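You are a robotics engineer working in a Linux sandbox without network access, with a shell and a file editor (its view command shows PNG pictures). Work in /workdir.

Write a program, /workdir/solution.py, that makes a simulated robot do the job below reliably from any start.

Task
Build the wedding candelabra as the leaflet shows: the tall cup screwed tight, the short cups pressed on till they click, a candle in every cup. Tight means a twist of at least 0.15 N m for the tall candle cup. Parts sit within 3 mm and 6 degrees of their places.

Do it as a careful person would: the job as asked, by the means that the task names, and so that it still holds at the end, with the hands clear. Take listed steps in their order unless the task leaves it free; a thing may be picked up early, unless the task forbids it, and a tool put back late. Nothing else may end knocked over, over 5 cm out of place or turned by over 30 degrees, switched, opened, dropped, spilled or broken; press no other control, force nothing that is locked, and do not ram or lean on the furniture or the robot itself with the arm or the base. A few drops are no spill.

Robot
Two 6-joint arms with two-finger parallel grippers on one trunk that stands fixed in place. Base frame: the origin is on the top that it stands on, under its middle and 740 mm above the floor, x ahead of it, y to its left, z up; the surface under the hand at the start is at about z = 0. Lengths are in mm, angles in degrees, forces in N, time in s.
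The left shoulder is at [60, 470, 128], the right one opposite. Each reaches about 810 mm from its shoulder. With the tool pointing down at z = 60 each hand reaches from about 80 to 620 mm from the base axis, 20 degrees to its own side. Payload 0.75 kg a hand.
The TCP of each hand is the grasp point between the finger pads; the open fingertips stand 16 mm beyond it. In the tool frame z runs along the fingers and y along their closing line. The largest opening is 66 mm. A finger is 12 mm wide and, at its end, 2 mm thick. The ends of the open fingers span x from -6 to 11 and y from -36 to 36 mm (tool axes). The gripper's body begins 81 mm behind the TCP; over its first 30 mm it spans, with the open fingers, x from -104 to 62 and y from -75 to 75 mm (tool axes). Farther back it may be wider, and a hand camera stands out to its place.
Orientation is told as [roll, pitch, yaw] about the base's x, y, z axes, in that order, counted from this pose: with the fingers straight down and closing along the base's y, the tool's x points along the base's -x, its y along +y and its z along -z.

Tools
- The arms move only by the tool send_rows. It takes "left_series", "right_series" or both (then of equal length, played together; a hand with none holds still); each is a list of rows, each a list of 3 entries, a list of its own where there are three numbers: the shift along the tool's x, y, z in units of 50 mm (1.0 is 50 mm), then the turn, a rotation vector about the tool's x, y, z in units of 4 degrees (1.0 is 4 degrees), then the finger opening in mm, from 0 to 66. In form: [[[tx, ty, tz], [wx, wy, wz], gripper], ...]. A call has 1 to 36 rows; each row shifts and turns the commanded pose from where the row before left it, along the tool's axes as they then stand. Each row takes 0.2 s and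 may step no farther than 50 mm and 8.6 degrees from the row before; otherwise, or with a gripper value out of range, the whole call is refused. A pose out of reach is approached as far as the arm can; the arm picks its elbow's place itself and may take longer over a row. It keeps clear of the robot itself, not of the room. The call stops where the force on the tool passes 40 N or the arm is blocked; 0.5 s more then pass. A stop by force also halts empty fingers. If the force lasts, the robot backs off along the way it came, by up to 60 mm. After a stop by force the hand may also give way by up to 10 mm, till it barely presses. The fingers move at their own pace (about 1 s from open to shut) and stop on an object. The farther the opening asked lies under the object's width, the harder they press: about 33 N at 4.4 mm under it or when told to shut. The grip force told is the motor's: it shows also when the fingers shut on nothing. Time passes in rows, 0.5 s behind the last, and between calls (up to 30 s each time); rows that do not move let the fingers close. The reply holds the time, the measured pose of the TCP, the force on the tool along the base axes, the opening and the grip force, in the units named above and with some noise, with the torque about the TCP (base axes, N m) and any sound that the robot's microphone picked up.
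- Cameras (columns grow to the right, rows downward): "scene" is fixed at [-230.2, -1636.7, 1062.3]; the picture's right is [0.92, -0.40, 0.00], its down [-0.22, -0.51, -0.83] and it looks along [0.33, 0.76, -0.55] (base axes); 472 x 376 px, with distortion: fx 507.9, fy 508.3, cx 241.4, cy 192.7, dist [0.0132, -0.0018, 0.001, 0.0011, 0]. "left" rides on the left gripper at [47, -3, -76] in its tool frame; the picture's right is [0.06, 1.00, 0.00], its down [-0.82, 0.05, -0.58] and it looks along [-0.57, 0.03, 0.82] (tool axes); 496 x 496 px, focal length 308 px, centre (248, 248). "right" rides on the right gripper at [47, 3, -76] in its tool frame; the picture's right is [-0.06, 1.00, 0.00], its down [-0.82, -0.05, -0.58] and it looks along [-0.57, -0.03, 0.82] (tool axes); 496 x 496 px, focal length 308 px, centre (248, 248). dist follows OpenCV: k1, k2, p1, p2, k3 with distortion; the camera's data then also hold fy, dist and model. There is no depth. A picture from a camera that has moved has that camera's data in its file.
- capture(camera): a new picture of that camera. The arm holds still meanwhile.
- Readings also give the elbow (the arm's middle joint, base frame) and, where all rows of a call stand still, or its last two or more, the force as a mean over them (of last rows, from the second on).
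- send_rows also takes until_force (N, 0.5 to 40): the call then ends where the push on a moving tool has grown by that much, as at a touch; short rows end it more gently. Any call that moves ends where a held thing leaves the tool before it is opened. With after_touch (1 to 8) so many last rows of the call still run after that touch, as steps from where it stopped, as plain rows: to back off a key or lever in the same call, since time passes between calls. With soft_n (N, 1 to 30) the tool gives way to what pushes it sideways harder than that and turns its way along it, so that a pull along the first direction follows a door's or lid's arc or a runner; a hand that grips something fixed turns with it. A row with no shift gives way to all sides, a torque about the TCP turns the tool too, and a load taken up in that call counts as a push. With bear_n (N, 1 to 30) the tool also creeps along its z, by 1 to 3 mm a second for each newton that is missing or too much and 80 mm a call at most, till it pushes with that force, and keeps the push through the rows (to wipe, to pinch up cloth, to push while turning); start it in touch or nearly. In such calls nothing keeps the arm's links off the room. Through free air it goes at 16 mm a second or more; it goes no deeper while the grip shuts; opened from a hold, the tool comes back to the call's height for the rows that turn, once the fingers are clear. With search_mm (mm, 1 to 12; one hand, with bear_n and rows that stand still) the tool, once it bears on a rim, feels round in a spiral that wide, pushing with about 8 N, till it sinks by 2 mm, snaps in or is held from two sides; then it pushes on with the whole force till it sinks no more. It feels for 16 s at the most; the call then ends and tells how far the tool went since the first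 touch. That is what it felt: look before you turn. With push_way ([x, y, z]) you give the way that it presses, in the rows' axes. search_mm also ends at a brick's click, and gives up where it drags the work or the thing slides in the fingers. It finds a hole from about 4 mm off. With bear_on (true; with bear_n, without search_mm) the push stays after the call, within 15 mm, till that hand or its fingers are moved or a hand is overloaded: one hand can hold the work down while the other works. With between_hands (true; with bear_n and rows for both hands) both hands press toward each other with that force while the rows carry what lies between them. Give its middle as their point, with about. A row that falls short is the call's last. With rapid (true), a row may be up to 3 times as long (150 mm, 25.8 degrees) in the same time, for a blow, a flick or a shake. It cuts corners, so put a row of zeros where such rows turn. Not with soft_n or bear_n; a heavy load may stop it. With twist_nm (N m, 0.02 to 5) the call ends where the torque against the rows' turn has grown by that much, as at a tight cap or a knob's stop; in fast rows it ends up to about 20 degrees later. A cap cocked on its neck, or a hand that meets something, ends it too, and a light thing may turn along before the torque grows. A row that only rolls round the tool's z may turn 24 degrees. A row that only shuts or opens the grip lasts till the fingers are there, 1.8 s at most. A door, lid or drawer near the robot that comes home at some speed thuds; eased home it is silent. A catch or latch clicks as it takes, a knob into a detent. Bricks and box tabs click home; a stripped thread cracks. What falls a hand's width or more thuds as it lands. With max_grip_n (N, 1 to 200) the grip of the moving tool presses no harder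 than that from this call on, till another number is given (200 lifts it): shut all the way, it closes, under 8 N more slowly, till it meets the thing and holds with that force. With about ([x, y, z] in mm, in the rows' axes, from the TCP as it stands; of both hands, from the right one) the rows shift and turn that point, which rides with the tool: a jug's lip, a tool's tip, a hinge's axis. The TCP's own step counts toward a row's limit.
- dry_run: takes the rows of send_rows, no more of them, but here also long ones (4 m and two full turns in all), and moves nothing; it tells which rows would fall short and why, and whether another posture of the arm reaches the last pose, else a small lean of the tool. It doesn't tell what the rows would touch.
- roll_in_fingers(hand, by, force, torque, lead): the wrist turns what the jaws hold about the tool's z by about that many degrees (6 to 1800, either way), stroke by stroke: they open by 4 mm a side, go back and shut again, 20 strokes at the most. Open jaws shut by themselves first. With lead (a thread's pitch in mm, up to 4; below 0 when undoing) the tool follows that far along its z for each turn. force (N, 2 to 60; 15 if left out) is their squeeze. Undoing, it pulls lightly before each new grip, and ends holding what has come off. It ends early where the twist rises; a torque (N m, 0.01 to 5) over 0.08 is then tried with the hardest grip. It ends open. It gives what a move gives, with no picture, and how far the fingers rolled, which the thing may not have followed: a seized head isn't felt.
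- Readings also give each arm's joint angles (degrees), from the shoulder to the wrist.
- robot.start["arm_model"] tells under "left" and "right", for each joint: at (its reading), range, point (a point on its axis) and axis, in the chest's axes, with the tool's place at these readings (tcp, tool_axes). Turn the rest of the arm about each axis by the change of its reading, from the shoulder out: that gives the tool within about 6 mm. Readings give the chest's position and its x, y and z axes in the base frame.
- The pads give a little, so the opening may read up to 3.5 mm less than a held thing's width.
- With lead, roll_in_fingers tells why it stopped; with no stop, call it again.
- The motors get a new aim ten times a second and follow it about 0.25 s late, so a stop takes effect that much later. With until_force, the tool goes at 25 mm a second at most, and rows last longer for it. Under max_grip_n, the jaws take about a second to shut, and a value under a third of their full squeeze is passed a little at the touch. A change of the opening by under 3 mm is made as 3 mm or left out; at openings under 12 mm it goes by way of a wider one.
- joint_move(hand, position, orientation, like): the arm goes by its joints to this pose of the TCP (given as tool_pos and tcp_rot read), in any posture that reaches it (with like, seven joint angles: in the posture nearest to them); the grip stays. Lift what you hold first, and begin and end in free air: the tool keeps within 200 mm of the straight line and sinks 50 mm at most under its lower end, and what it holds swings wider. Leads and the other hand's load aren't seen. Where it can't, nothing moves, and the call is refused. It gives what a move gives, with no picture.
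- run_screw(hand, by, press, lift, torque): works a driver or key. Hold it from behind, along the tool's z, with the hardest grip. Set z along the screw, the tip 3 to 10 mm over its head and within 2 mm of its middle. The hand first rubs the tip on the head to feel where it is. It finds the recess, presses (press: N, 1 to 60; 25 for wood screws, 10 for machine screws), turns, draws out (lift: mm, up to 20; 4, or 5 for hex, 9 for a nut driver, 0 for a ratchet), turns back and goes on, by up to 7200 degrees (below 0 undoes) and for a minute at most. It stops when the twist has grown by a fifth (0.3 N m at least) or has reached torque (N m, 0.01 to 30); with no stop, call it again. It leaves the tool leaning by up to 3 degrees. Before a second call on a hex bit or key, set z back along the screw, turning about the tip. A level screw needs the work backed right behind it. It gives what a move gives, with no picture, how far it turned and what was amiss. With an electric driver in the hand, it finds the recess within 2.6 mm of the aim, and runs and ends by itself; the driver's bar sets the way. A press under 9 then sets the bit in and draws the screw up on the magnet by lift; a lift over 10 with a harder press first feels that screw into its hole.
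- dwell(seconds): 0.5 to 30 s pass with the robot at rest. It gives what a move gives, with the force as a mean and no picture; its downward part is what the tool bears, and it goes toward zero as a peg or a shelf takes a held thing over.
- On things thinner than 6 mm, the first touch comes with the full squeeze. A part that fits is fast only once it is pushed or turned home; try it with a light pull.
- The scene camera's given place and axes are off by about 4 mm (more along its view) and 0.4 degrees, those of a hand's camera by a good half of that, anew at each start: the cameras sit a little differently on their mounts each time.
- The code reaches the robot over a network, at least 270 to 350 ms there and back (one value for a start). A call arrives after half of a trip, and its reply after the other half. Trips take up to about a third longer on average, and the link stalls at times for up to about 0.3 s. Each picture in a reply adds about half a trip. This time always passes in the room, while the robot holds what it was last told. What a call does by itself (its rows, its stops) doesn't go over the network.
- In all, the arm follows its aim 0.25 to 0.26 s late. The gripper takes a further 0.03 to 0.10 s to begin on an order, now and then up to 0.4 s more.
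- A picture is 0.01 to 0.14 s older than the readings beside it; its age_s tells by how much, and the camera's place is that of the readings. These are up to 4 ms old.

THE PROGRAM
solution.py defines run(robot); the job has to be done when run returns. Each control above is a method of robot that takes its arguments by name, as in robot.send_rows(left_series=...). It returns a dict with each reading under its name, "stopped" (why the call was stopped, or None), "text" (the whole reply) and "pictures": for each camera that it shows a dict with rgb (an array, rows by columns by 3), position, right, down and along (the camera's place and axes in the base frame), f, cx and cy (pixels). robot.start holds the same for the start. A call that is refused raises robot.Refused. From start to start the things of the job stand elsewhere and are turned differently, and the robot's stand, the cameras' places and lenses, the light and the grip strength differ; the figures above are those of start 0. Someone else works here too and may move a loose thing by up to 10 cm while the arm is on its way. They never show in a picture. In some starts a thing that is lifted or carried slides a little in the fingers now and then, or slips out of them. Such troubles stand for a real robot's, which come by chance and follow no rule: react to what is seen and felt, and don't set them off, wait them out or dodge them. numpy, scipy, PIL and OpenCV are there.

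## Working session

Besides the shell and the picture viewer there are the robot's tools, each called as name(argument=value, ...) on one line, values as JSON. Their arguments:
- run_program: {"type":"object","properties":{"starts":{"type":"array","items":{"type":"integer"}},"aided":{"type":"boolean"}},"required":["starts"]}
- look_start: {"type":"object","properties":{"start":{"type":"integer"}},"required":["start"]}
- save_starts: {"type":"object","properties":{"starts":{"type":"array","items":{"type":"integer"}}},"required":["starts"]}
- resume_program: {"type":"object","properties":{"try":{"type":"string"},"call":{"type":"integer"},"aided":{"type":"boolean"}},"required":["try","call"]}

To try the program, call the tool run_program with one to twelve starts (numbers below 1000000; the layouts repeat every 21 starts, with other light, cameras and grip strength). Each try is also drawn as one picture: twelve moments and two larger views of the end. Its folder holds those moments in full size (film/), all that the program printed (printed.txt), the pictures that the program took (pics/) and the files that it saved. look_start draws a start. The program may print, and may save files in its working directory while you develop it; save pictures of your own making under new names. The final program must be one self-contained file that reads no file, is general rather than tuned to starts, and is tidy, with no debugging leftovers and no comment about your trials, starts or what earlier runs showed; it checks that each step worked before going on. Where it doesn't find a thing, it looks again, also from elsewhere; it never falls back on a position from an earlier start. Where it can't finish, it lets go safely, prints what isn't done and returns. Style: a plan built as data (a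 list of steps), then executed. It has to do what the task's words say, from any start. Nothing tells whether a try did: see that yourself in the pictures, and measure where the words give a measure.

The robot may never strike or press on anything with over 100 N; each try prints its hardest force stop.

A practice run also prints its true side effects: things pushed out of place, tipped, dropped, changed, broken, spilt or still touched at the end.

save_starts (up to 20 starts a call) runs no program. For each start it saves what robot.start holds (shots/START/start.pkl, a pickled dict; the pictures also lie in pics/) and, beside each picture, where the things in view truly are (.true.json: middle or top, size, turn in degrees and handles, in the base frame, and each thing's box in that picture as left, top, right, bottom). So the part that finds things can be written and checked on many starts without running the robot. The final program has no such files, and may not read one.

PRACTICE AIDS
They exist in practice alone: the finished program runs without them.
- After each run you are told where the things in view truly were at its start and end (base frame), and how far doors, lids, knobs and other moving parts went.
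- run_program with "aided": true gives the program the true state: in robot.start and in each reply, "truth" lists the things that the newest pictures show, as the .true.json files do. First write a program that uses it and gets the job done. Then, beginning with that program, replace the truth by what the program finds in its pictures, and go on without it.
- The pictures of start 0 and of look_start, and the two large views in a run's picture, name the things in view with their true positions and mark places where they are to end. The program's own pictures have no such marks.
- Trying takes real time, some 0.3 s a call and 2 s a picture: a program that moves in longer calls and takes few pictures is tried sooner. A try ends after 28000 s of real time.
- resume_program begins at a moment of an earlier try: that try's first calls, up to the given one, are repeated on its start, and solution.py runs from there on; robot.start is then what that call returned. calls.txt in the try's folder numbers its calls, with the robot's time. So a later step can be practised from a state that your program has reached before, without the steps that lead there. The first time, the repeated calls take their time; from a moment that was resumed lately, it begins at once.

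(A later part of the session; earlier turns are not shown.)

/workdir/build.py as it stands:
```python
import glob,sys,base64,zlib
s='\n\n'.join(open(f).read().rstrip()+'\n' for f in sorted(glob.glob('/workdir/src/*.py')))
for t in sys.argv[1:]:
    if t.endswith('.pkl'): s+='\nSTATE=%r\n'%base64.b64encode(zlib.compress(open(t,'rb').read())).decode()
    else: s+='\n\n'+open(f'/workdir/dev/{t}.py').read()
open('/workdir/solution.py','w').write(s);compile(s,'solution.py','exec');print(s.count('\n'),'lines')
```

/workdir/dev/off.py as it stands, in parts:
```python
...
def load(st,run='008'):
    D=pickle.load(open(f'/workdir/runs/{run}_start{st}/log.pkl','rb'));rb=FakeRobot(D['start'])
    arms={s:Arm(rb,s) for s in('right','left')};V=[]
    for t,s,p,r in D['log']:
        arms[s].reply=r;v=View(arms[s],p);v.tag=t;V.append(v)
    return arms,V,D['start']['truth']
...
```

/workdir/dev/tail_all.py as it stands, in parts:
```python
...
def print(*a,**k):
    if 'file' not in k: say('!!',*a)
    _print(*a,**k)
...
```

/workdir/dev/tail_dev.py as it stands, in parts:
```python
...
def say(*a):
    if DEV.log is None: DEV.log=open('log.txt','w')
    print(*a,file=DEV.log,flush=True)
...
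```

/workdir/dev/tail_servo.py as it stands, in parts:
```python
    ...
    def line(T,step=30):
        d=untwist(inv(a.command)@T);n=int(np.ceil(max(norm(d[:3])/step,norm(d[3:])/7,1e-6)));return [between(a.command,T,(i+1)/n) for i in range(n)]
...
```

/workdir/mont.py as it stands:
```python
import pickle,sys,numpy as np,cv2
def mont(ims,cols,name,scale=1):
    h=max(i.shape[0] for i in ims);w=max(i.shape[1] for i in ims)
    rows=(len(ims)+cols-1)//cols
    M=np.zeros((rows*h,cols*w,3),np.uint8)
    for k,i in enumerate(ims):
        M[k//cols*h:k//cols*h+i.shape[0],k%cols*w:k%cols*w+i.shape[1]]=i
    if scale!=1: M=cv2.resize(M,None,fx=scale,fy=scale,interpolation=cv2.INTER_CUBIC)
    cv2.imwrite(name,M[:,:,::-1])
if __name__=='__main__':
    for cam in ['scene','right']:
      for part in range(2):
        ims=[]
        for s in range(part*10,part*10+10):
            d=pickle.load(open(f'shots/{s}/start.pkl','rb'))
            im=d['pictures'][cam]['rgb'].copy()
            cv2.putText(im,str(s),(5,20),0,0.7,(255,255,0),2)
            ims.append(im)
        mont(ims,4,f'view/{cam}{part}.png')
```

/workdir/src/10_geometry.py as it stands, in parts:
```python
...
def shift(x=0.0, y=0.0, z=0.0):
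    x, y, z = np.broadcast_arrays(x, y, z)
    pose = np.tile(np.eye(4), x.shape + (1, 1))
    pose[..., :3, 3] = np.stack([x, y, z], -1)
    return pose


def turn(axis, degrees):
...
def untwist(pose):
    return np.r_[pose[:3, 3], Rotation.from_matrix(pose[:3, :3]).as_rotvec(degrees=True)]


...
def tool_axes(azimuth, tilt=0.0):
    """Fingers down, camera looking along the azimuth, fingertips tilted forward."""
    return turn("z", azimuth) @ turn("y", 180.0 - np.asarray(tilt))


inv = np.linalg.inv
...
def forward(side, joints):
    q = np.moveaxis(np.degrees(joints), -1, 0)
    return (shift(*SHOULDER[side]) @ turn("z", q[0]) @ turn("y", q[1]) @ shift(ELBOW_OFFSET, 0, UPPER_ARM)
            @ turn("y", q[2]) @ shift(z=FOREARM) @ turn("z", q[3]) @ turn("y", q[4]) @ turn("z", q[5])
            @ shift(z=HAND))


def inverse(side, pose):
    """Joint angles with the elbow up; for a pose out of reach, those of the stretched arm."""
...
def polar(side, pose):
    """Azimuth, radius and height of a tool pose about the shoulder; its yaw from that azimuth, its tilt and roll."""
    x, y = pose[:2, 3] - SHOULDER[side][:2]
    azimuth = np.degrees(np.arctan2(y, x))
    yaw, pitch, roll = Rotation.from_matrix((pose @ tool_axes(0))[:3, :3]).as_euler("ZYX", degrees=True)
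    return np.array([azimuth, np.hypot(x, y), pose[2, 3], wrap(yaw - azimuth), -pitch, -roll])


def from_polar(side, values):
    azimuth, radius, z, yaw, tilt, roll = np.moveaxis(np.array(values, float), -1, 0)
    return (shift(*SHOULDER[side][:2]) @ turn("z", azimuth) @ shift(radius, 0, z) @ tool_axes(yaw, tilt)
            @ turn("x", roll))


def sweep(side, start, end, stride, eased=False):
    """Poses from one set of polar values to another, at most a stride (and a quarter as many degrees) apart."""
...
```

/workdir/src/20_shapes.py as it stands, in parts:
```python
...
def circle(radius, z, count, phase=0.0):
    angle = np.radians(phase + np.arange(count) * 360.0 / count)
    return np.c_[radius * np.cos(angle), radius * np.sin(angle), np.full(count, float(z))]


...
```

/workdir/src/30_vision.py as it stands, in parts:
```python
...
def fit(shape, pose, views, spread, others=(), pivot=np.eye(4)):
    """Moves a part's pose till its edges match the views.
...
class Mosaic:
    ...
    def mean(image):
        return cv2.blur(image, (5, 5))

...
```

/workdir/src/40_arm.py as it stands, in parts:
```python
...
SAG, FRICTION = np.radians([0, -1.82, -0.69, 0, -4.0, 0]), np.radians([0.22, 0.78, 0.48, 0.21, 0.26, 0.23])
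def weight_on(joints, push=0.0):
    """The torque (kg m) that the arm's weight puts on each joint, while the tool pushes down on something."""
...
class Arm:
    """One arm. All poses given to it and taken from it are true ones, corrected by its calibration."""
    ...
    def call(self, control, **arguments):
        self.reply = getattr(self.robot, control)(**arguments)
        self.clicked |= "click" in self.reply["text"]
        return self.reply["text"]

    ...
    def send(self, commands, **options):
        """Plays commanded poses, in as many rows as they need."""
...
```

```bash
cd /workdir && cat > dev/raw.py <<'E'
exec(open('/workdir/dev/off.py').read())
np.set_printoptions(precision=2,floatmode='fixed')
R,_=pickle.load(open(f'/workdir/runs/{sys.argv[1]}/raw.pkl','rb'))
for n,s,c,cmd,goal,r,clk,held,hd in R:
    if int(sys.argv[2])<=n<=int(sys.argv[3]):
        ro,p,y=r['tcp_rot'];P=shift(*r['tool_pos'])@turn('z',y)@turn('y',p)@turn('x',ro)@tool_axes(0);q=inverse(s,P);qc=inverse(s,cmd)
        print(n,'q',np.degrees(q)[[0,1,2,4]],'cmd-q-sag',np.degrees(qc-q-SAG*weight_on(q))[[0,1,2,4]],hd[[0,1,2,4]].astype(int),'z %.1f'%P[2,3],r['contact_force'],r['moment'],'%.1f'%clk)
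E
python3 dev/raw.py 013_start1 755 789; tail -5 runs/013_start1/calls.txt | cut -c1-300
```

```text
756 q [41.06 30.95 55.23 86.30] cmd-q-sag [ 0.09  1.06 -0.67  0.29] [ 1  1  1 -1] z 176.6 [2.4, 3.0, 1.5] [-0.11, 0.08, 0.0] 1273.1
757 q [41.07 30.97 55.96 85.64] cmd-q-sag [ 0.07 -0.51 -0.99  0.35] [ 1 -1  1 -1] z 172.5 [5.6, 4.6, 0.1] [-0.01, 0.01, 0.01] 1274.1
758 q [41.05 30.90 55.98 85.20] cmd-q-sag [ 0.09 -0.45 -0.50  0.10] [ 1 -1  1 -1] z 173.3 [4.3, 2.8, 1.0] [-0.12, 0.09, -0.02] 1275.1
759 q [41.08 30.87 56.80 84.21] cmd-q-sag [ 0.06 -0.42 -0.40  0.22] [ 1 -1  1 -1] z 169.4 [6.6, 5.5, 2.5] [-0.14, 0.14, 0.01] 1276.2
760 q [41.05 30.80 57.67 83.51] cmd-q-sag [ 0.08 -0.34 -0.35  0.12] [ 1 -1  1 -1] z 165.4 [5.8, 5.2, 2.2] [-0.09, 0.1, 0.02] 1277.2
761 q [41.04 30.82 57.64 83.52] cmd-q-sag [ 0.00  1.29 -0.91  0.43] [0 1 0 0] z 165.4 [-1.6, -0.8, 0.4] [-0.12, 0.1, 0.02] 1278.2
762 q [41.04 30.79 57.60 83.49] cmd-q-sag [ 0.01  1.53 -0.88  0.46] [0 1 0 0] z 165.9 [-5.9, -4.0, -3.1] [0.03, -0.1, 0.0] 1279.2
763 q [41.02 31.08 57.44 83.55] cmd-q-sag [ 0.03  1.45 -0.72  0.40] [0 1 0 0] z 164.0 [-5.3, -4.4, -2.6] [-0.07, 0.06, -0.01] 1280.3
764 q [41.01 31.10 57.45 83.52] cmd-q-sag [ 0.03  1.65 -0.73  0.43] [0 1 0 0] z 163.8 [-1.9, -1.0, 1.1] [-0.06, 0.07, 0.02] 1281.3
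765 q [41.03 31.50 57.32 83.66] cmd-q-sag [ 0.02  1.47 -0.60  0.29] [0 1 0 0] z 160.8 [-5.7, -4.6, -3.4] [0.12, -0.1, -0.01] 1282.4
766 q [41.03 31.53 57.32 83.62] cmd-q-sag [ 0.02  1.64 -0.59  0.33] [0 1 0 0] z 160.5 [-3.1, -3.4, -0.4] [-0.07, 0.08, 0.02] 1283.4
767 q [41.03 31.74 57.15 83.78] cmd-q-sag [ 0.01  1.65 -0.43  0.17] [0 1 0 0] z 159.4 [-7.1, -5.5, -1.0] [0.1, -0.07, -0.01] 1284.5
768 q [40.99 31.82 57.12 83.73] cmd-q-sag [ 0.05  1.79 -0.39  0.22] [0 1 0 0] z 158.9 [-0.7, -1.1, 3.4] [-0.09, 0.06, 0.01] 1285.5
769 q [40.98 31.75 57.27 83.55] cmd-q-sag [ 0.06  2.07 -0.54  0.40] [0 1 0 0] z 158.8 [0.3, 1.2, 6.4] [-0.17, 0.2, -0.01] 1286.5
770 q [40.97 32.26 57.38 83.64] cmd-q-sag [ 0.07  1.78 -0.66  0.32] [0 1 0 0] z 153.4 [-5.2, -3.4, 0.1] [0.1, -0.09, 0.0] 1287.6
771 q [40.85 30.80 60.47 80.62] cmd-q-sag [-0.17 -0.36 -0.40  0.27] [-1 -1  1 -1] z 150.8 [6.5, 7.2, 3.6] [-0.08, 0.1, -0.01] 1288.6
772 q [40.84 30.78 60.50 80.61] cmd-q-sag [-0.16 -0.33 -0.07 -0.09] [-1 -1  1 -1] z 150.8 [5.9, 5.6, 4.2] [-0.11, 0.09, -0.01] 1289.7
773 q [40.83 30.58 60.88 80.24] cmd-q-sag [-0.16 -0.12 -0.09 -0.08] [-1 -1  1 -1] z 150.7 [4.8, 5.9, 4.2] [-0.13, 0.13, -0.01] 1290.7
774 q [40.84 30.33 61.35 79.71] cmd-q-sag [-0.16  0.15 -0.21  0.07] [-1 -1  1 -1] z 150.6 [5.1, 6.0, 5.5] [-0.11, 0.09, 0.0] 1291.7
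775 q [40.82 30.15 61.73 79.32] cmd-q-sag [-0.14  1.91 -0.24  0.10] [-1  1  1 -1] z 150.3 [1.6, 3.0, 10.6] [-0.1, 0.1, -0.01] 1292.8
776 q [40.85 30.19 60.46 80.64] cmd-q-sag [-0.17  0.64 -0.94  0.50] [-1 -1 -1  1] z 156.5 [-2.3, -1.3, -3.0] [0.04, -0.08, -0.02] 1293.8
777 q [40.80 30.22 60.40 80.69] cmd-q-sag [-0.12  0.92 -0.81  0.48] [-1 -1 -1  1] z 156.6 [-2.0, -0.6, -1.2] [0.05, -0.08, -0.01] 1294.8
778 q [40.80 30.20 60.42 80.68] cmd-q-sag [-0.12  1.24 -0.76  0.52] [-1 -1 -1  1] z 156.7 [-3.7, -2.4, -1.4] [0.09, -0.11, -0.02] 1295.9
779 q [40.82 30.26 60.30 80.83] cmd-q-sag [-0.14  1.47 -0.58  0.41] [-1 -1 -1  1] z 156.7 [0.4, 1.4, 0.2] [-0.1, 0.08, -0.01] 1296.9
780 q [40.81 30.28 60.40 80.71] cmd-q-sag [-0.13  1.75 -0.61  0.56] [-1 -1 -1  1] z 156.0 [-3.2, -1.9, -0.2] [0.03, -0.08, -0.02] 1297.9
781 q [40.75 30.46 60.54 80.69] cmd-q-sag [-0.07  1.86 -0.68  0.61] [-1 -1 -1  1] z 153.5 [-3.1, -1.0, -1.1] [0.1, -0.14, -0.02] 1299.0
782 q [40.77 30.73 60.53 80.74] cmd-q-sag [-0.09  1.90 -0.60  0.59] [-1 -1 -1  1] z 151.1 [-2.9, -0.2, -0.1] [0.1, -0.16, 0.01] 1300.0
783 q [40.75 30.85 60.42 80.82] cmd-q-sag [-0.07  2.07 -0.42  0.55] [-1 -1 -1  1] z 150.5 [-3.6, -1.1, 2.7] [0.09, -0.1, -0.05] 1301.1
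784 q [40.75 30.92 60.32 80.96] cmd-q-sag [-0.07  2.30 -0.25  0.44] [-1 -1 -1  1] z 150.4 [-5.5, -3.3, 4.6] [0.13, -0.19, -0.01] 1302.1
785 q [40.74 30.99 60.28 81.23] cmd-q-sag [-0.07  2.53 -0.14  0.20] [-1 -1 -1  1] z 149.9 [-3.2, -2.1, 7.5] [0.03, -0.13, -0.02] 1303.3
786 q [40.78 31.00 60.27 81.22] cmd-q-sag [-0.10  2.81 -0.06  0.24] [-1 -1 -1  1] z 149.8 [-2.0, -0.6, 11.6] [0.01, 0.0, -0.05] 1304.3
787 q [40.76 31.04 60.35 81.11] cmd-q-sag [-0.09  3.07 -0.08  0.39] [-1 -1 -1  1] z 149.0 [-5.6, -4.1, 11.9] [0.14, -0.18, 0.0] 1305.3
788 q [40.76 31.04 60.35 81.11] cmd-q-sag [-0.09  3.36 -0.01  0.42] [-1 -1 -1  1] z 149.0 [-4.0, -2.3, 16.2] [0.02, 0.01, 0.01] 1306.4
789 q [40.76 31.04 60.37 81.09] cmd-q-sag [-0.09  3.66  0.04  0.48] [-1 -1 -1  1] z 148.9 [0.4, -0.3, 20.1] [-0.12, 0.08, 0.01] 1307.4
785 1303.3 s send_rows
786 1304.3 s send_rows
787 1305.3 s send_rows
788 1306.4 s send_rows
789 1307.4 s send_rows
```

```bash
cd /workdir && cat > dev/drift.py <<'E'
exec(open('/workdir/dev/off.py').read())
np.set_printoptions(precision=2,floatmode='fixed')
def jac(s,q):
    P=forward(s,q);return np.array([np.r_[(forward(s,q+1e-5*e)[:3,3]-P[:3,3])/1e-2,Rotation.from_matrix(forward(s,q+1e-5*e)[:3,:3]@P[:3,:3].T).as_rotvec()/1e-5] for e in np.eye(6)])
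def table(run,side='right'):
    R,_=pickle.load(open(f'/workdir/runs/{run}/raw.pkl','rb'));D=[]
    for n,s,c,cmd,goal,r,clk,held,hd in R:
        if s!=side or c!='send_rows': continue
        ro,p,y=r['tcp_rot'];P=shift(*r['tool_pos'])@turn('z',y)@turn('y',p)@turn('x',ro)@tool_axes(0);q=inverse(s,P);qc=inverse(s,cmd)
        D.append((n,q,np.degrees(qc-q),jac(s,q)@np.r_[r['contact_force'],r['moment']],weight_on(q),hd,held))
    return [np.array(x) for x in zip(*D)]
if __name__=='__main__':
  for run in sys.argv[1:]:
    n,q,d,t,w,hd,held=table(run);res=np.zeros_like(d)
    for j in range(6):
        A=np.c_[t[:,j],w[:,j],np.ones(len(n))];x=np.linalg.lstsq(A,d[:,j],rcond=None)[0];res[:,j]=d[:,j]-A@x;print(j,x,'rms %.2f'%res[:,j].std())
    for k in range(0,len(n),40): print(n[k],np.degrees(q[k])[[1,2,4]].round(),res[k:k+40].mean(0),res[k:k+40].std(0))
E
python3 dev/drift.py 013_start1 013_start3
```

```text
0 [-0.23  0.00  0.11] rms 0.89
1 [-0.29 -0.95 -0.10] rms 0.75
2 [-0.15 -2.76  0.65] rms 0.57
3 [-0.22  0.00  0.02] rms 0.21
4 [ 0.01 -6.75  0.19] rms 0.68
5 [-0.95  0.00  0.20] rms 0.50
4 [ -4.00  91.00 110.00] [-0.55 -0.20  0.04 -0.00  0.04 -0.38] [3.14 1.04 0.61 0.44 0.65 1.32]
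130 [ 13.00 114.00  42.00] [-0.10  0.11  0.03 -0.09  0.02 -0.15] [0.11 0.53 0.29 0.13 0.29 0.21]
174 [19.00 95.00 54.00] [-0.04  0.06  0.27 -0.11 -0.17 -0.03] [0.13 0.65 0.83 0.20 1.20 0.25]
216 [-23.00 150.00  40.00] [ 0.14 -0.05  0.29 -0.05  0.14  0.12] [0.87 0.73 0.54 0.20 0.31 0.59]
266 [15.00 88.00 66.00] [ 0.06 -0.04  0.08 -0.19 -0.02  0.31] [0.12 0.51 0.33 0.19 0.46 0.24]
306 [18.00 97.00 53.00] [ 0.21 -0.07  0.20  0.16 -0.25  0.27] [0.23 0.96 1.20 0.14 1.78 0.28]
350 [  1.00 123.00  48.00] [ 0.12  0.10 -0.24  0.01  0.18  0.26] [0.12 0.49 0.33 0.15 0.27 0.31]
393 [  2.00 119.00  51.00] [ 0.26 -0.09 -0.24  0.06  0.20  0.26] [0.23 0.68 0.24 0.11 0.31 0.34]
438 [23.00 79.00 78.00] [ 0.19  0.08 -0.18  0.10  0.05  0.15] [0.23 0.76 0.44 0.16 0.41 0.27]
487 [23.00 69.00 91.00] [-0.07 -0.07  0.02  0.01 -0.03 -0.20] [0.21 0.71 0.34 0.20 0.29 0.29]
540 [27.00 68.00 73.00] [-0.10 -0.12  0.23  0.04 -0.16 -0.20] [0.11 0.76 0.37 0.18 0.29 0.16]
586 [26.00 69.00 72.00] [-0.04 -0.10 -0.17 -0.00  0.02 -0.18] [0.08 0.83 0.59 0.15 0.51 0.17]
629 [ -6.00 114.00  44.00] [ 0.03  0.19  0.02 -0.05 -0.05 -0.00] [0.11 0.49 0.21 0.19 0.32 0.23]
733 [ -0.00 122.00  50.00] [-0.07 -0.02 -0.28  0.09 -0.06 -0.15] [0.10 0.99 0.31 0.12 0.26 0.17]
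778 [30.00 60.00 81.00] [-0.10  0.71 -0.31  0.07  0.29 -0.27] [0.07 0.38 0.15 0.07 0.13 0.05]
0 [-0.02  0.00 -0.15] rms 1.19
1 [-0.30 -1.08 -0.03] rms 0.84
2 [-0.07 -1.83  0.49] rms 0.79
3 [-0.17  0.00  0.06] rms 0.21
4 [-0.12 -3.56 -0.11] rms 0.64
5 [-2.96  0.00 -0.22] rms 0.36
4 [ -7.00  94.00 114.00] [ 0.01 -0.21 -0.10  0.08  0.13 -0.03] [0.31 0.72 0.32 0.23 0.24 0.32]
126 [  5.00 117.00  44.00] [-0.10  0.02  0.28 -0.07 -0.04 -0.06] [0.11 0.42 0.32 0.16 0.22 0.23]
170 [ 10.00 111.00  44.00] [-0.07  0.03  0.24  0.04 -0.15 -0.09] [0.20 0.67 0.43 0.29 0.30 0.30]
216 [  4.00 103.00  59.00] [-0.25 -0.23  0.46 -0.02 -0.39 -0.09] [0.10 0.43 0.27 0.20 0.28 0.30]
259 [ -4.00 128.00  44.00] [-0.29  0.11  0.26  0.14 -0.37 -0.32] [0.27 0.39 0.29 0.22 0.29 0.41]
304 [  7.00 102.00  61.00] [ 0.35  0.14  0.09  0.06 -0.37 -0.15] [3.82 1.98 1.37 0.21 0.48 0.56]
353 [10.00 86.00 83.00] [-0.09 -0.34  0.56  0.01 -0.33 -0.05] [0.21 0.62 1.43 0.20 1.47 0.28]
404 [17.00 79.00 67.00] [ 0.21  0.00 -0.23 -0.07  0.34  0.25] [0.13 0.67 0.32 0.14 0.31 0.20]
448 [39.00 72.00 53.00] [ 0.09  0.12 -0.50 -0.01  0.40  0.14] [0.14 0.65 0.33 0.16 0.27 0.24]
496 [-14.00 122.00  45.00] [ 0.08  0.07 -0.37 -0.12  0.34  0.27] [0.24 0.50 0.48 0.17 0.40 0.34]
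590 [29.00 51.00 98.00] [ 0.07  0.36 -0.86 -0.05  0.57  0.16] [0.07 0.67 0.37 0.08 0.31 0.09]
```

```bash
cd /workdir && cat > dev/drift2.py <<'E'
exec(open('/workdir/dev/drift.py').read().rsplit('\nif __'+'name__',1)[0])
ims=[]
for run in sys.argv[1:]:
    n,q,d,t,w,hd,held=table(run);dq=np.degrees(np.diff(q,axis=0,prepend=q[:1]))
    r=d-np.degrees(SAG*w);im=np.full((6*150,800,3),255,np.uint8)
    for j in range(6):
        for v in(-1,0,1): cv2.line(im,(0,int(j*150+75-v*35)),(800,int(j*150+75-v*35)),(200,200,200) if v else (90,90,90))
        for k in range(len(n)):
            if abs(dq[k,j])>.15 and np.sign(dq[k,j])==hd[k,j]: cv2.circle(im,(int(n[k]),int(j*150+75-35*np.clip(r[k,j],-2.1,2.1))),2,(255,0,0) if hd[k,j]>0 else (0,0,255),-1)
    for x in range(0,800,100): cv2.putText(im,str(x),(x,10),0,.35,(0,0,0))
    ims.append(im)
mont(ims,2,'view/m.png')
E
python3 dev/drift2.py 013_start1 013_start3; grep -n -E "roll_in|'by'|^STEP" runs/013_start3/log.txt | cut -c1-60 | tr '\n' ' '
```

```text
3:STEP 0 rose ring clock 181.3 87:STEP 1 column clock 293.9 169:STEP 2 crosspiece clock 378.9 279:STEP 3 tall cup clock 493.2 339:#376 r n0 at [ 336.9 -170.6  114.4] miss [-2.2 -1.4  9.3 341:#377 r n0 at [ 336.6 -171.7  112.7] miss [-3.3 -1.9  7.6 343:#378 r n0 at [ 339.0 -169.9  116.9] miss [-0.3 -2.4 11.8 361:STEP 4 far drip dish clock 785.3 426:STEP 5 left drip dish clock 850.8 485:STEP 6 right drip dish clock 907.0 544:STEP 7 near drip dish clock 963.3 608:STEP 8 far short cup clock 1038.0 
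```

View /workdir/view/m.png

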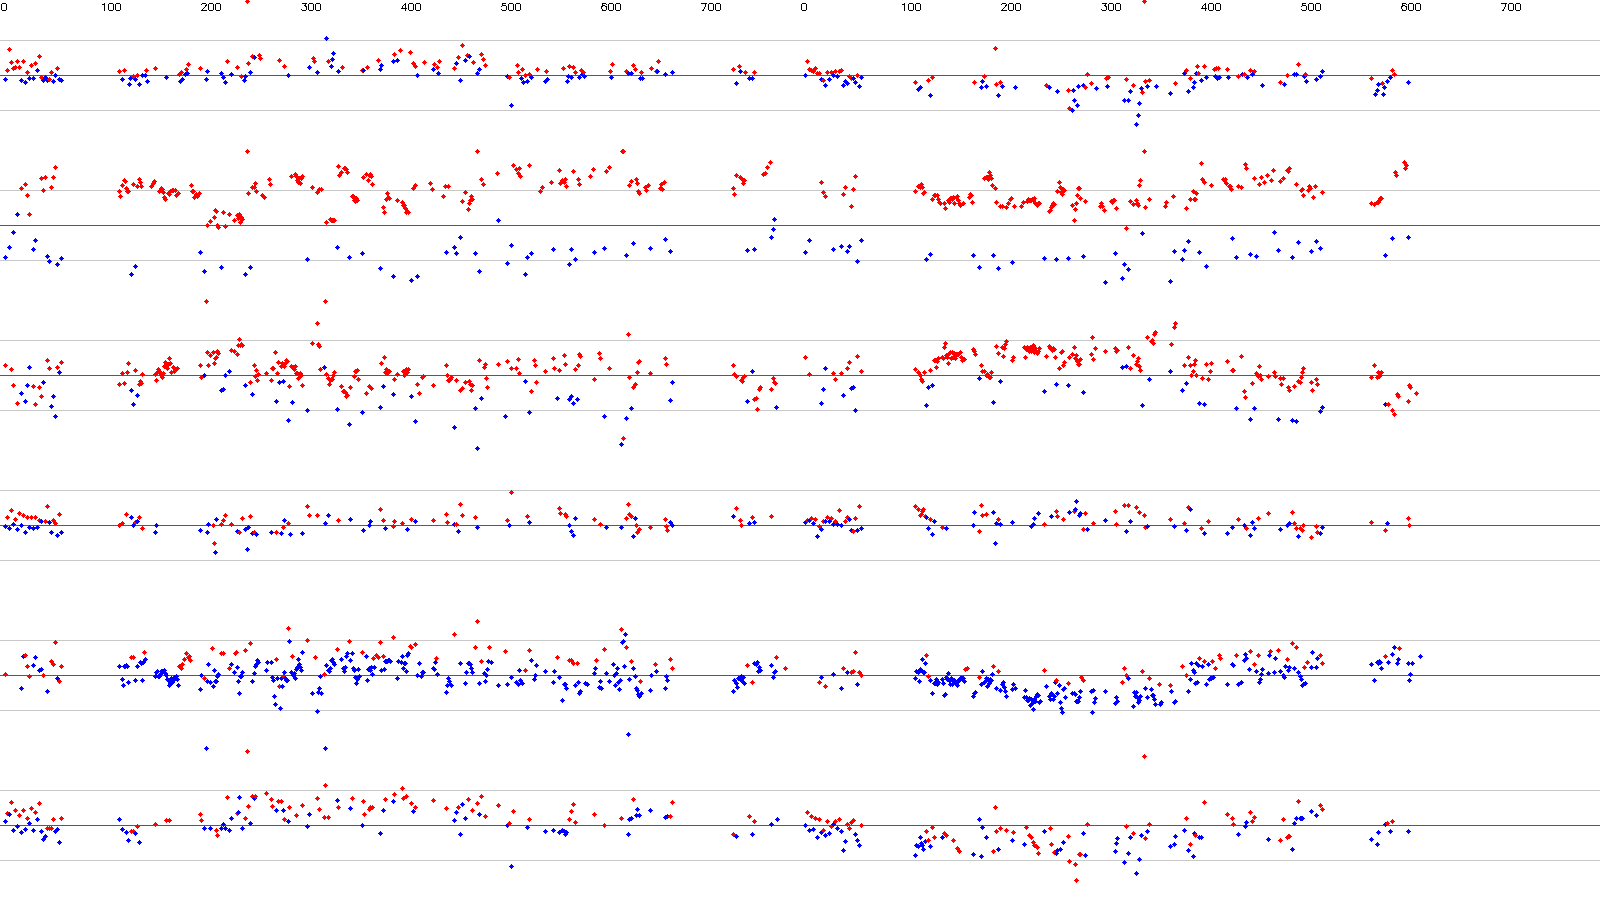

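```bash
cd /workdir && cat > dev/tail_drift.py <<'E'
def run(robot):
    np.set_printoptions(precision=2)
    a=Arm(robot,'right');P=from_polar('right',(0,330,230,0,0,0))
    def jm(P):
        ang=Rotation.from_matrix((P@tool_axes(0))[:3,:3]).as_euler('xyz',degrees=True)
        a.call('joint_move',hand='right',position=P[:3,3].tolist(),orientation=ang.tolist(),like=a.reply['right_joint angles']);a.command=P
    def show(t): say(t,untwist(inv(P)@a.reading),np.degrees(inverse('right',a.reading)-inverse('right',P)),a.reply['clock'])
    def probe(t):
        D=[]
        for s in(1,-1):
            q=inverse('right',P);a.send([forward('right',q+s*.06)]);a.send([forward('right',q+s*.04),forward('right',q+s*.02),P]);D.append(np.degrees(a.joints-q-SAG*-weight_on(q)))
        say(t,'mid',(D[0]+D[1])/2,'half',(D[0]-D[1])/2)
    jm(P);show('start')
    for v in(.004,.0014,.0004):
        for i in range(4): a.call('send_rows',right_series=[[[0,v,0],[0,0,0],66]]*36)
        show(f'y {v} expect {v*50*144:.1f}');jm(P)
    for v in(.014,.004):
        for i in range(4): a.call('send_rows',right_series=[[[0,0,0],[0,0,v],66]]*36)
        show(f'rz {v} expect {v*4*144:.1f}');jm(P)
    for i in range(40): a.call('send_rows',right_series=[[[0,.004,0],[0,0,0],66]])
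    show('40 calls expect 8');jm(P)
    probe('fresh');probe('fresh')
    p0=polar('right',P)
    for name,p1 in(('az',p0+[50,0,0,0,0,0]),('r',p0+[0,150,0,0,20,0]),('all',p0+[30,100,-30,-40,30,0])):
        for k in range(3):
            a.send(sweep('right',p0,p1,30,True));a.send(sweep('right',p1,p0,22));probe(name)
        jm(P)
    probe('fresh')
E
python3 build.py tail_dev tail_drift
```

```text
1623 lines
```

run_program(starts=[0], aided=true)

```text
start 0: the program ran to its end; ended at 335 s after 137 calls; force stops 0; side effects: none; picture: runs/014_start0/film.png
truly, at the start (base frame, mm): marble plinth middle [360.0, -330.0, 58.0], turned -90.0 degrees; rose ring middle [455.0, -515.0, 19.0], turned -90.0 degrees; candelabra column middle [386.0, -714.0, 28.0], turned -175.0 degrees; candelabra crosspiece middle [266.0, -525.0, 18.0], turned -42.0 degrees; drip dish middle [326.0, -215.0, 7.0], turned -122.0 degrees; drip dish middle [236.0, -39.0, 7.0], turned 98.0 degrees; drip dish middle [335.0, -96.0, 7.0], turned -129.0 degrees; drip dish middle [187.0, -331.0, 7.0], turned 112.0 degrees; dinner candle middle [445.0, -205.0, 63.0], turned -90.0 degrees; dinner candle middle [445.0, -155.0, 63.0], turned -90.0 degrees; dinner candle middle [445.0, -105.0, 63.0], turned -90.0 degrees; dinner candle middle [445.0, -55.0, 63.0], turned -90.0 degrees; dinner candle middle [445.0, -5.0, 63.0], turned -90.0 degrees; tall candle cup middle [72.0, -632.0, 30.0], turned 158.0 degrees; short candle cup middle [136.0, -176.0, 20.0], turned -161.0 degrees; short candle cup middle [483.0, -268.0, 20.0], turned -6.0 degrees
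truly, at the end (base frame, mm): marble plinth middle [360.0, -330.0, 58.0], turned -90.0 degrees; rose ring middle [455.0, -515.0, 19.0], turned -90.0 degrees; candelabra column middle [386.0, -714.0, 28.0], turned -175.0 degrees; candelabra crosspiece middle [266.0, -525.0, 18.0], turned -42.0 degrees; drip dish middle [326.0, -215.0, 7.0], turned -122.0 degrees; drip dish middle [236.0, -39.0, 7.0], turned 98.0 degrees; drip dish middle [335.0, -96.0, 7.0], turned -129.0 degrees; drip dish middle [187.0, -331.0, 7.0], turned 112.0 degrees; dinner candle middle [445.0, -205.0, 63.0], turned -90.0 degrees; dinner candle middle [445.0, -155.0, 63.0], turned -90.0 degrees; dinner candle middle [445.0, -105.0, 63.0], turned -90.0 degrees; dinner candle middle [445.0, -55.0, 63.0], turned -90.0 degrees; dinner candle middle [445.0, -5.0, 63.0], turned -90.0 degrees; tall candle cup middle [72.0, -632.0, 30.0], turned 158.0 degrees; short candle cup middle [136.0, -176.0, 20.0], turned -161.0 degrees; short candle cup middle [483.0, -268.0, 20.0], turned -6.0 degrees
```

```bash
cd /workdir && cat runs/014_start0/log.txt
```

```text
start [ 4.30  1.60  3.90  0.10  0.90 -0.00] [ 0.34 -0.21  0.98 -0.09  0.13  0.34] 2.2
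y 0.004 expect 28.8 [ 1.10 27.40  3.40  0.00  0.60  0.00] [ 4.73  0.41  0.20  0.05 -0.01  4.73] 34.3
y 0.0014 expect 10.1 [ 0.30 13.10  4.50 -0.10  0.90  0.00] [2.19 0.59 0.21 0.13 0.09 2.19] 67.5
y 0.0004 expect 2.9 [ 0.20  0.10  5.40 -0.10  1.00  0.10] [-0.04  0.64  0.33  0.10  0.03  0.06] 100.7
rz 0.014 expect 8.1 [0.40 0.20 5.60 0.23 0.92 8.30] [ 0.13  0.56  0.46 -0.16 -0.08  8.44] 133.8
rz 0.004 expect 2.3 [ 0.80  0.20  5.10 -0.12  1.00  2.70] [-0.05  0.52  0.41  0.15  0.07  2.64] 167.2
40 calls expect 8 [ 0.20  7.10  5.30 -0.10  0.90  0.20] [ 1.16  0.58  0.37  0.12 -0.06  1.36] 209.6
fresh mid [ 0.02 -0.00  0.13 -0.05  0.05  0.02] half [0.08 0.85 0.70 0.25 0.10 0.08]
fresh mid [ 0.04 -0.09  0.24 -0.04 -0.12  0.19] half [0.26 0.97 0.44 0.06 0.39 0.21]
az mid [ 0.02  0.21 -0.23 -0.10  0.10  0.17] half [0.08 0.90 0.61 0.31 0.14 0.02]
az mid [ 0.01  0.21 -0.24 -0.05 -0.04  0.11] half [0.16 0.92 0.50 0.05 0.28 0.06]
az mid [-0.18  0.30 -0.16 -0.00 -0.21 -0.28] half [0.15 0.91 0.67 0.19 0.12 0.15]
r mid [ 0.09 -0.01  0.13 -0.04 -0.15  0.09] half [0.27 0.94 0.46 0.06 0.25 0.17]
r mid [ 0.12  0.07 -0.02 -0.04  0.17  0.22] half [0.15 1.10 0.32 0.16 0.38 0.15]
r mid [-0.02 -0.05  0.21 -0.04 -0.04  0.08] half [0.19 0.83 0.70 0.16 0.27 0.19]
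all mid [-0.14  0.06  0.23  0.05 -0.26 -0.24] half [0.28 0.98 0.54 0.05 0.28 0.28]
all mid [ 0.02  0.02 -0.07  0.00  0.23  0.07] half [0.15 0.90 0.56 0.00 0.29 0.09]
all mid [ 0.01 -0.17 -0.02  0.02  0.27  0.26] half [0.37 1.04 0.34 0.01 0.36 0.32]
fresh mid [ 0.05  0.06  0.02 -0.04  0.10  0.05] half [0.25 1.03 0.34 0.06 0.38 0.25]
```

```bash
cd /workdir && grep -A1 "'by'" runs/013_start3/log.txt | grep rolled; for s in 1 3; do awk '/^>> insert cross/,/^>> let_go/' runs/013_start$s/log.txt | cut -c1-110 | sed 's/ r n1 at//; s/gap.*//' ; done; grep -B22 -A3 '!! column' runs/013_start1/log.txt | cut -c1-170 | grep -v "n1 at" ;  grep -B2 '!! column' runs/013_start1/log.txt | cut -c1-170; grep -E "fit|look" runs/013_start0/log.txt | cut -c1-150
```

```text
     fingers rolled: 450.0 strokes: 7
     fingers rolled: 900.0 strokes: 6
     fingers rolled: 843.0 strokes: 8 stopped: the twist at the wrist rose to the torque asked for
>> insert crosspiece [ 374.0 -119.7   90.4] held [ 5.5  0.0 14.6  0.7  2.4 46.6]
#419 [ 375.0 -123.6  131.0] miss [-2.2 -3.3 -6.5] F [-1.2  0.8 -1.1] S-1.3 
#420 [ 375.1 -123.6  130.9] miss [-2.2 -3.4 -2.6] F [-6.3  0.2 -3.2] S-2.9 
#421 [ 377.4 -121.8  129.4] miss [ 0.8 -3.9 -0.0] F [-0.1  0.4 -0.1] S-0.5 
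#422 [ 377.4 -122.0  125.6] miss [ 0.6 -4.0  0.2] F [ 0.7  0.5 -0.4] S-0.7 
#423 [ 377.2 -122.2  122.1] miss [ 0.4 -4.0  0.7] F [ 1.2  0.0 -0.1] S-0.4 
#424 [ 374.8 -119.6  122.0] miss [ 0.6 -0.5  0.6] F [ 2.8 -0.6 -2.0] S-2.2 
#425 [ 374.4 -119.3  122.0] miss [0.6 0.0 0.6] F [ 4.2 -0.1 -2.5] S-2.3 
#426 [ 374.4 -119.7  121.8] miss [ 0.3 -0.2  0.5] F [ 5.5  0.5 -2.3] S-2.3 
#427 [ 374.9 -119.9  121.8] miss [ 0.5 -0.8  0.5] F [ 2.0 -0.4  0.0] S-0.2 
#428 [ 375.2 -120.5  121.4] miss [ 0.2 -1.3  0.0] F [-2.1  0.0 -2.6] S-2.5 
#429 [ 375.2 -121.1  120.0] miss [-0.2 -1.8 -1.4] F [ 1.1 -0.5  0.5] S0.1 
#430 [ 374.8 -121.5  117.6] miss [-0.8 -1.7 -3.7] F [-4.7 -1.2 -3.3] S-2.9 
#431 [ 374.8 -121.6  116.3] miss [-0.8 -1.8 -5.1] F [-3.7  0.4 -2.5] S-2.7 
#432 [ 374.7 -121.7  112.5] miss [-0.9 -1.8 -8.9] F [-7.1  0.1 -2.3] S-1.9 
#433 [ 374.8 -121.7  105.9] miss [-0.9 -1.9 -4.6] F [ 8.1 -0.3 -2.1] S-2.3 
#434 [ 373.1 -120.5  106.2] miss [-1.2  0.2 -4.3] F [-2.0  0.1 -3.3] S-3.4 
#435 [ 374.7 -119.4  106.1] miss [ 0.7 -0.3 -4.5] F [ 6.0  0.2 -2.1] S-2.3 
#436 [ 373.6 -121.3  106.0] miss [-1.4 -0.7 -4.6] F [-2.3  0.1 -4.2] S-3.9 
#437 [ 374.0 -119.1  106.5] miss [ 0.5  0.5 -4.0] F [ 2.0  0.2 -2.3] S-2.6 
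#438 [ 375.3 -121.1  106.5] miss [-0.2 -1.9 -4.1] F [-2.1  0.5 -3.5] S-3.2 
#439 [ 374.6 -119.7  107.6] miss [ 0.4 -0.4 -2.9] F [-1.9 -0.3 -3.1] S-3.2 
#440 [ 374.5 -119.1  107.7] miss [ 0.8  0.1 -2.8] F [-2.5 -0.0 -1.4] S-1.8 
#441 [ 374.4 -119.2  107.2] miss [ 0.6  0.1 -3.3] F [-4.0 -0.2 -2.2] S-2.3 
#442 [ 374.5 -119.2  107.1] miss [ 0.7  0.0 -3.4] F [-1.3 -0.4 -0.8] S-1.1 
#443 [ 374.5 -119.4  102.8] miss [ 0.5 -0.1 -7.7] F [-6.0 -0.3 -3.4] S-3.2 
#444 [ 374.6 -119.4  102.7] miss [ 0.6 -0.2 -7.8] F [-2.7  0.3 -1.3] S-1.6 
#445 [ 374.2 -120.3  100.7] miss [-0.3 -0.5 -9.8] F [-7.6  0.8 -1.0] S-1.0 
#446 [ 374.2 -120.3  100.6] miss [-0.3 -0.5  3.9] F [4.3 0.3 3.2] S2.8 
#447 [ 373.9 -120.7   98.4] miss [-0.8 -0.6  5.7] F [0.8 0.9 1.9] S1.5 
#448 [ 374.0 -120.7   95.1] miss [-0.8 -0.6  4.4] F [-3.4  1.0  2.6] S2.1 
#449 [ 373.9 -120.8   93.7] miss [-0.9 -0.6  5.0] F [-3.4  0.6  3.3] S2.8 
#450 [ 373.9 -121.0   92.3] miss [-1.0 -0.7  5.6] F [-2.9  0.2  2.7] S2.2 
#451 [ 373.9 -120.7   91.2] miss [-0.8 -0.6  6.5] F [-3.5  0.1  9.6] S9.1 
>> let_go crosspiece off [-0.1 -1.0  0.8]
>> insert crosspiece [ 337.0 -168.3   89.4] held [ 7.2  0.0 14.2  3.8 10.6 44.4]
#291 [ 335.1 -166.4  133.9] miss [ 0.2  2.6 -3.2] F [ 1.2  0.3 -0.2] S-0.5 
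#292 [ 335.4 -166.5  133.1] miss [0.4 2.3 0.3] F [ 1.1  0.3 -0.2] S-0.5 
#293 [ 333.9 -166.6  125.5] miss [-0.7  3.4 -3.2] F [ 2.0  0.0 -0.4] S-0.7 
#294 [ 334.4 -166.1  125.3] miss [-0.0  3.4  0.7] F [ 1.5  1.6 -0.1] S-0.5 
#295 [ 334.7 -165.7  122.6] miss [0.4 3.4 2.2] F [0.3 0.7 0.3] S-0.1 
#296 [ 336.1 -167.7  122.1] miss [-0.1  1.0  1.7] F [-3.2  1.2 -3.7] S-3.3 
#297 [ 336.6 -167.8  122.3] miss [0.1 0.6 1.9] F [ 0.0  0.3 -3.2] S-3.2 
#298 [ 336.9 -168.1  122.6] miss [0.1 0.2 2.2] F [-0.5 -0.3 -3.7] S-3.6 
#299 [ 337.2 -167.9  122.6] miss [0.5 0.1 2.2] F [-2.0 -0.4 -0.3] S-0.6 
#300 [ 337.3 -167.0  120.6] miss [1.2 0.6 0.2] F [-2.0 -0.7 -2.1] S-1.7 
#301 [ 337.5 -167.1  119.6] miss [ 1.2  0.4 -0.9] F [-0.5  0.2  0.5] S0.2 
#302 [ 337.3 -166.7  116.6] miss [ 1.4  0.8 -3.8] F [-1.0 -0.9 -1.5] S-1.3 
#303 [ 337.5 -166.8  116.4] miss [ 1.5  0.6 -4.0] F [ 0.1 -0.0  0.7] S0.4 
#304 [ 336.4 -167.8  111.7] miss [ 0.0  0.8 -8.7] F [-4.5 -1.4 -3.6] S-3.3 
#305 [ 337.8 -168.3  107.1] miss [ 0.6 -0.7 -2.6] F [ 6.7 -0.3 -1.8] S-2.0 
#306 [ 336.4 -167.2  107.1] miss [ 0.4  1.1 -2.6] F [ 1.9 -0.8 -1.7] S-1.6 
#307 [ 337.6 -169.0  107.1] miss [-0.1 -1.0 -2.6] F [ 1.4  0.7 -1.9] S-2.0 
#308 [ 336.5 -167.9  106.8] miss [-0.0  0.6 -2.9] F [ 2.3  0.3 -2.6] S-2.3 
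#309 [ 336.8 -168.3  106.8] miss [-0.1  0.1 -2.9] F [ 0.0  0.4 -2.3] S-2.0 
#310 [ 337.3 -168.8  107.0] miss [-0.1 -0.6 -2.7] F [-3.9  0.6 -1.9] S-1.7 
#311 [ 337.2 -168.8  106.1] miss [-0.2 -0.5 -3.6] F [-0.4 -0.8 -0.6] S-0.9 
#312 [ 336.5 -168.4  103.5] miss [-0.3  0.3 -6.2] F [-1.7 -0.7 -0.8] S-0.8 
#313 [ 336.9 -168.6  102.2] miss [-0.3 -0.1 -7.5] F [ 0.1  0.8 -0.9] S-1.2 
#314 [ 337.1 -168.7   99.7] miss [ -0.3  -0.4 -10.0] F [-4.7 -0.3 -0.9] S-0.8 
#315 [ 336.9 -169.0   99.4] miss [-0.6 -0.4  3.6] F [4.4 0.0 3.3] S2.9 
#316 [ 336.8 -169.0   93.0] miss [-0.6 -0.4  1.3] F [0.1 1.1 0.9] S0.5 
#317 [ 336.8 -169.3   91.8] miss [-0.8 -0.5  2.1] F [-1.6  1.0  5.0] S4.3 
#318 [ 336.9 -169.2   91.5] miss [-0.7 -0.5  3.8] F [-2.6  0.8  6.1] S5.3 
#319 [ 336.9 -169.0   91.4] miss [-0.6 -0.5  5.7] F [-5.5  0.9 14.4] S13.3 
>> let_go crosspiece off [-0.0 -0.8  2.0]
#204 r n9 at [341.6 -82.5  99.1] miss [ 3.2  0.4 -1.8] F [ 0.8  0.5 -3.3] S-3.0 gap 33.2  
#205 look ('ble plinth', [368.0, -121.0, 58.0], -86.0, 0) ('rose ring', [369.0, -121.0, 43.0], -86.0, 0) ('candle cup', [260.0, -94.0, 20.0], 63.0, 0)
   fit11 rose ring q0.45 d [-0.4  0.3 -0.5 -0.0  0.0  0.3] at [ 372.9 -121.6   23.5] lean 0.0 yaw 94.4
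== state 0 at call 205
STEP 1 column clock 326.9
>> take column right [ 284.0 -501.7   -0.0] [ -8.1 229.6  36.9  -1.9  15.0  -0.0] -> [ 48.0 471.5  70.9 -23.9  15.0  -0.0] cost 3.4
#206 r n36 at [ 290.0 -502.4  121.9] miss [ 2.7  0.2 30.2] F [-0.2  0.7  2.0] S1.6 gap 33.2  
#207 r n3 at [ 289.2 -503.6   90.4] miss [ 2.1 -1.1 -1.3] F [-0.5 -0.2  2.4] S1.6 gap 33.2  
#209 look ('bra column', [280.0, -503.0, 28.0], 173.0, 0) ('crosspiece', [264.0, -326.0, 18.0], -52.0, 0) ('ble plinth', [368.0, -121.0, 58.0], -86.0, 0)
   fit12 column q0.55 d [-1.7 -0.3  0.0  0.0  0.0 -0.0] at [ 282.2 -502.0   -0.0] lean 0.0 yaw -0.0
!! column: the fingers do not shut on the column
>> recover 
#221 r n33 at [ 285.8 -502.8  200.4] miss [ 0.3 -0.2  0.4] F [ 1.8 -0.6 -2.9] S-3.0 gap 44.8  
#219 r n1 at [ 285.4 -501.6   35.3] miss [-0.3  0.9 -1.6] F [-0.7  0.5  3.1] S2.1 gap 0.0 {'max_grip_n': 40} 
#220 r n1 at [ 285.1 -502.1   34.6] miss [-0.6  0.4 -2.3] F [-1.8 -0.4  0.9] S0.1 gap 44.8  
!! column: the fingers do not shut on the column
#98 look ('rose ring', [455.0, -515.0, 19.0], -90.0, 0) ('bra column', [386.0, -714.0, 28.0], -175.0, 0) ('crosspiece', [266.0, -525.0, 18.0], -42.0, 
   fit1 rose ring q0.35 d [ 0.1 -1.4  0.0  0.0 -0.0  0.6] at [ 449.7 -515.8   -0.0] lean 0.0 yaw 0.3
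#108 look ('rose ring', [455.0, -518.0, 56.0], -90.0, 1) ('bra column', [386.0, -714.0, 28.0], -175.0, 0) ('crosspiece', [266.0, -525.0, 18.0], -42.0,
   fit2 rose ring q0.24 d [-0.2  0.2 -0.4 -0.1 -0.7  0.1] at [ 448.8 -517.9   37.5] lean 0.2 yaw -89.6
   fit3 rose ring q0.31 d [-0.0 -0.1 -1.3 -0.1 -1.4 -0.6] at [ 448.3 -518.4   38.1] lean 0.7 yaw -88.9
#110 look ('ble plinth', [360.0, -330.0, 58.0], -90.0, 0) ('rose ring', [362.0, -259.0, 158.0], -91.0, 1) ('drip dish', [326.0, -215.0, 7.0], -122.0, 
   fit4 rose ring q0.32 d [ 0.6 -0.1  1.2  0.1 -0.3  0.1] at [ 356.7 -259.1  138.1] lean 0.4 yaw -90.3
   fit5 rose ring q0.37 d [ 1.1  0.4  1.4 -0.0 -2.8 -0.0] at [ 357.5 -258.6  137.8] lean 2.8 yaw -90.1
#112 look ('ble plinth', [360.0, -330.0, 58.0], -90.0, 0) ('rose ring', [362.0, -328.0, 158.0], -91.0, 1) ('candle cup', [483.0, -268.0, 20.0], -6.0, 
   fit6 rose ring q0.45 d [-0.3  0.4  0.1  0.2 -0.1 -0.5] at [ 356.8 -328.5  137.6] lean 0.3 yaw -90.0
   fit7 rose ring q0.44 d [ 1.0  0.0 -0.5  0.3 -0.9  0.7] at [ 356.8 -328.8  137.9] lean 1.0 yaw -91.1
   fit8 post q0.27 d [ 1.1 -0.5 -0.0  0.0  0.0 -0.0] at [ 356.5 -330.3   -0.0] lean 0.0 yaw -0.2
```

```bash
cd /workdir && for s in 1 3; do grep -E "fit[0-9]+ (post|arm's end|drip dish|column|crosspiece|tall cup|short cup|plinth)" runs/013_start$s/log.txt | awk '{n=$2; if ($3 !~ /^q/) {n=$2 $3; q=$4} else q=$3; a[n]=a[n] " " substr($1,4) ":" substr(q,3)} END{for(k in a) print k, a[k]}'; done; python3 -c "
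import cv2,numpy as np,re
def g(s,pat):
    return [cv2.imread(f'runs/013_start{s}/fit{int(m):03d}.jpg') for m in re.findall(r'fit(\d+) '+pat,open(f'runs/013_start{s}/log.txt').read())]
ims=g(0,'post')+g(1,'post')+g(1,'arm')[:1]+g(1,'arm')[-1:]
ims=[np.pad(i,((0,0),(0,1200-i.shape[1]),(0,0))) for i in ims]
M=np.vstack([np.hstack(ims[i:i+2]) for i in range(0,6,2)]);cv2.imwrite('view/m.jpg',cv2.resize(M,None,fx=.75,fy=.75,interpolation=cv2.INTER_AREA))"
```

```text
crosspiece  39:.80 40:.72 41:.82 42:.88 43:.89 44:.88 45:.91 46:.88 47:.91 50:.81 52:.79 62:.72 65:.80
column  12:.55 15:.68 18:.29 19:.59 20:.66 21:.67 22:.73 23:.73 24:.74 25:.74 26:.71 27:.74 29:.51 48:.54
dripdish  66:.84 67:.75 68:.73 69:.73 70:.75 71:.73 72:.74 73:.75 74:.75 76:.79 77:.86 78:.80 79:.80 80:.70 81:.71 82:.71 83:.73 84:.71 85:.71 87:.73 88:.80 89:.70 90:.68 91:.71 92:.70 93:.70 94:.70 95:.68 96:.69 98:.67 99:.71 100:.70 101:.70 102:.63 103:.63 104:.70 105:.70 106:.72 107:.72 109:.66 119:.80
arm'send  75:.81 86:.74 97:.66 108:.77 120:.68
tallcup  14:.32 17:.27 30:.80 31:.75 32:.72 53:.82 54:.76 55:.76 56:.72 57:.70 58:.70 59:.70 60:.69 61:.71 63:.90
plinth  51:.67 64:.63
shortcup  13:.28 16:.33 33:.76 34:.68 35:.68 36:.74 37:.74 38:.73 110:.79 111:.69 112:.70 113:.68 114:.71 115:.71 116:.80 117:.71 118:.76
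post  10:.46 28:.81 49:.64
crosspiece  26:.79 27:.89 28:.91 29:.89 30:.89 31:.89 32:.89 33:.91 34:.91 37:.82 39:.81 49:.72 52:.79
column  12:.57 13:.67 14:.67 15:.68 16:.69 17:.69 18:.70 19:.70 20:.70 22:.52 35:.51
dripdish  53:.84 54:.70 55:.75 56:.75 57:.75 58:.74 59:.73 60:.75 61:.76 63:.81 64:.86 65:.78 66:.76 67:.77 68:.76 69:.71 70:.71 71:.74 72:.74 74:.82 75:.88 76:.78 77:.78 78:.69 79:.68 80:.68 81:.67 82:.66 83:.66 85:.71 86:.72 87:.69 88:.70 89:.74 90:.74 91:.72 92:.74 93:.69 94:.68 96:.72 106:.82
arm'send  62:.82 73:.69 84:.83 95:.66 107:.95
tallcup  40:.86 41:.68 42:.69 43:.72 44:.70 45:.68 46:.70 47:.71 48:.72 50:.84
plinth  38:.63 51:.63
shortcup  23:.83 24:.70 25:.70 97:.80 98:.80 99:.81 100:.72 101:.75 102:.78 103:.74 104:.77 105:.78
post  10:.45 21:.73 36:.60
```

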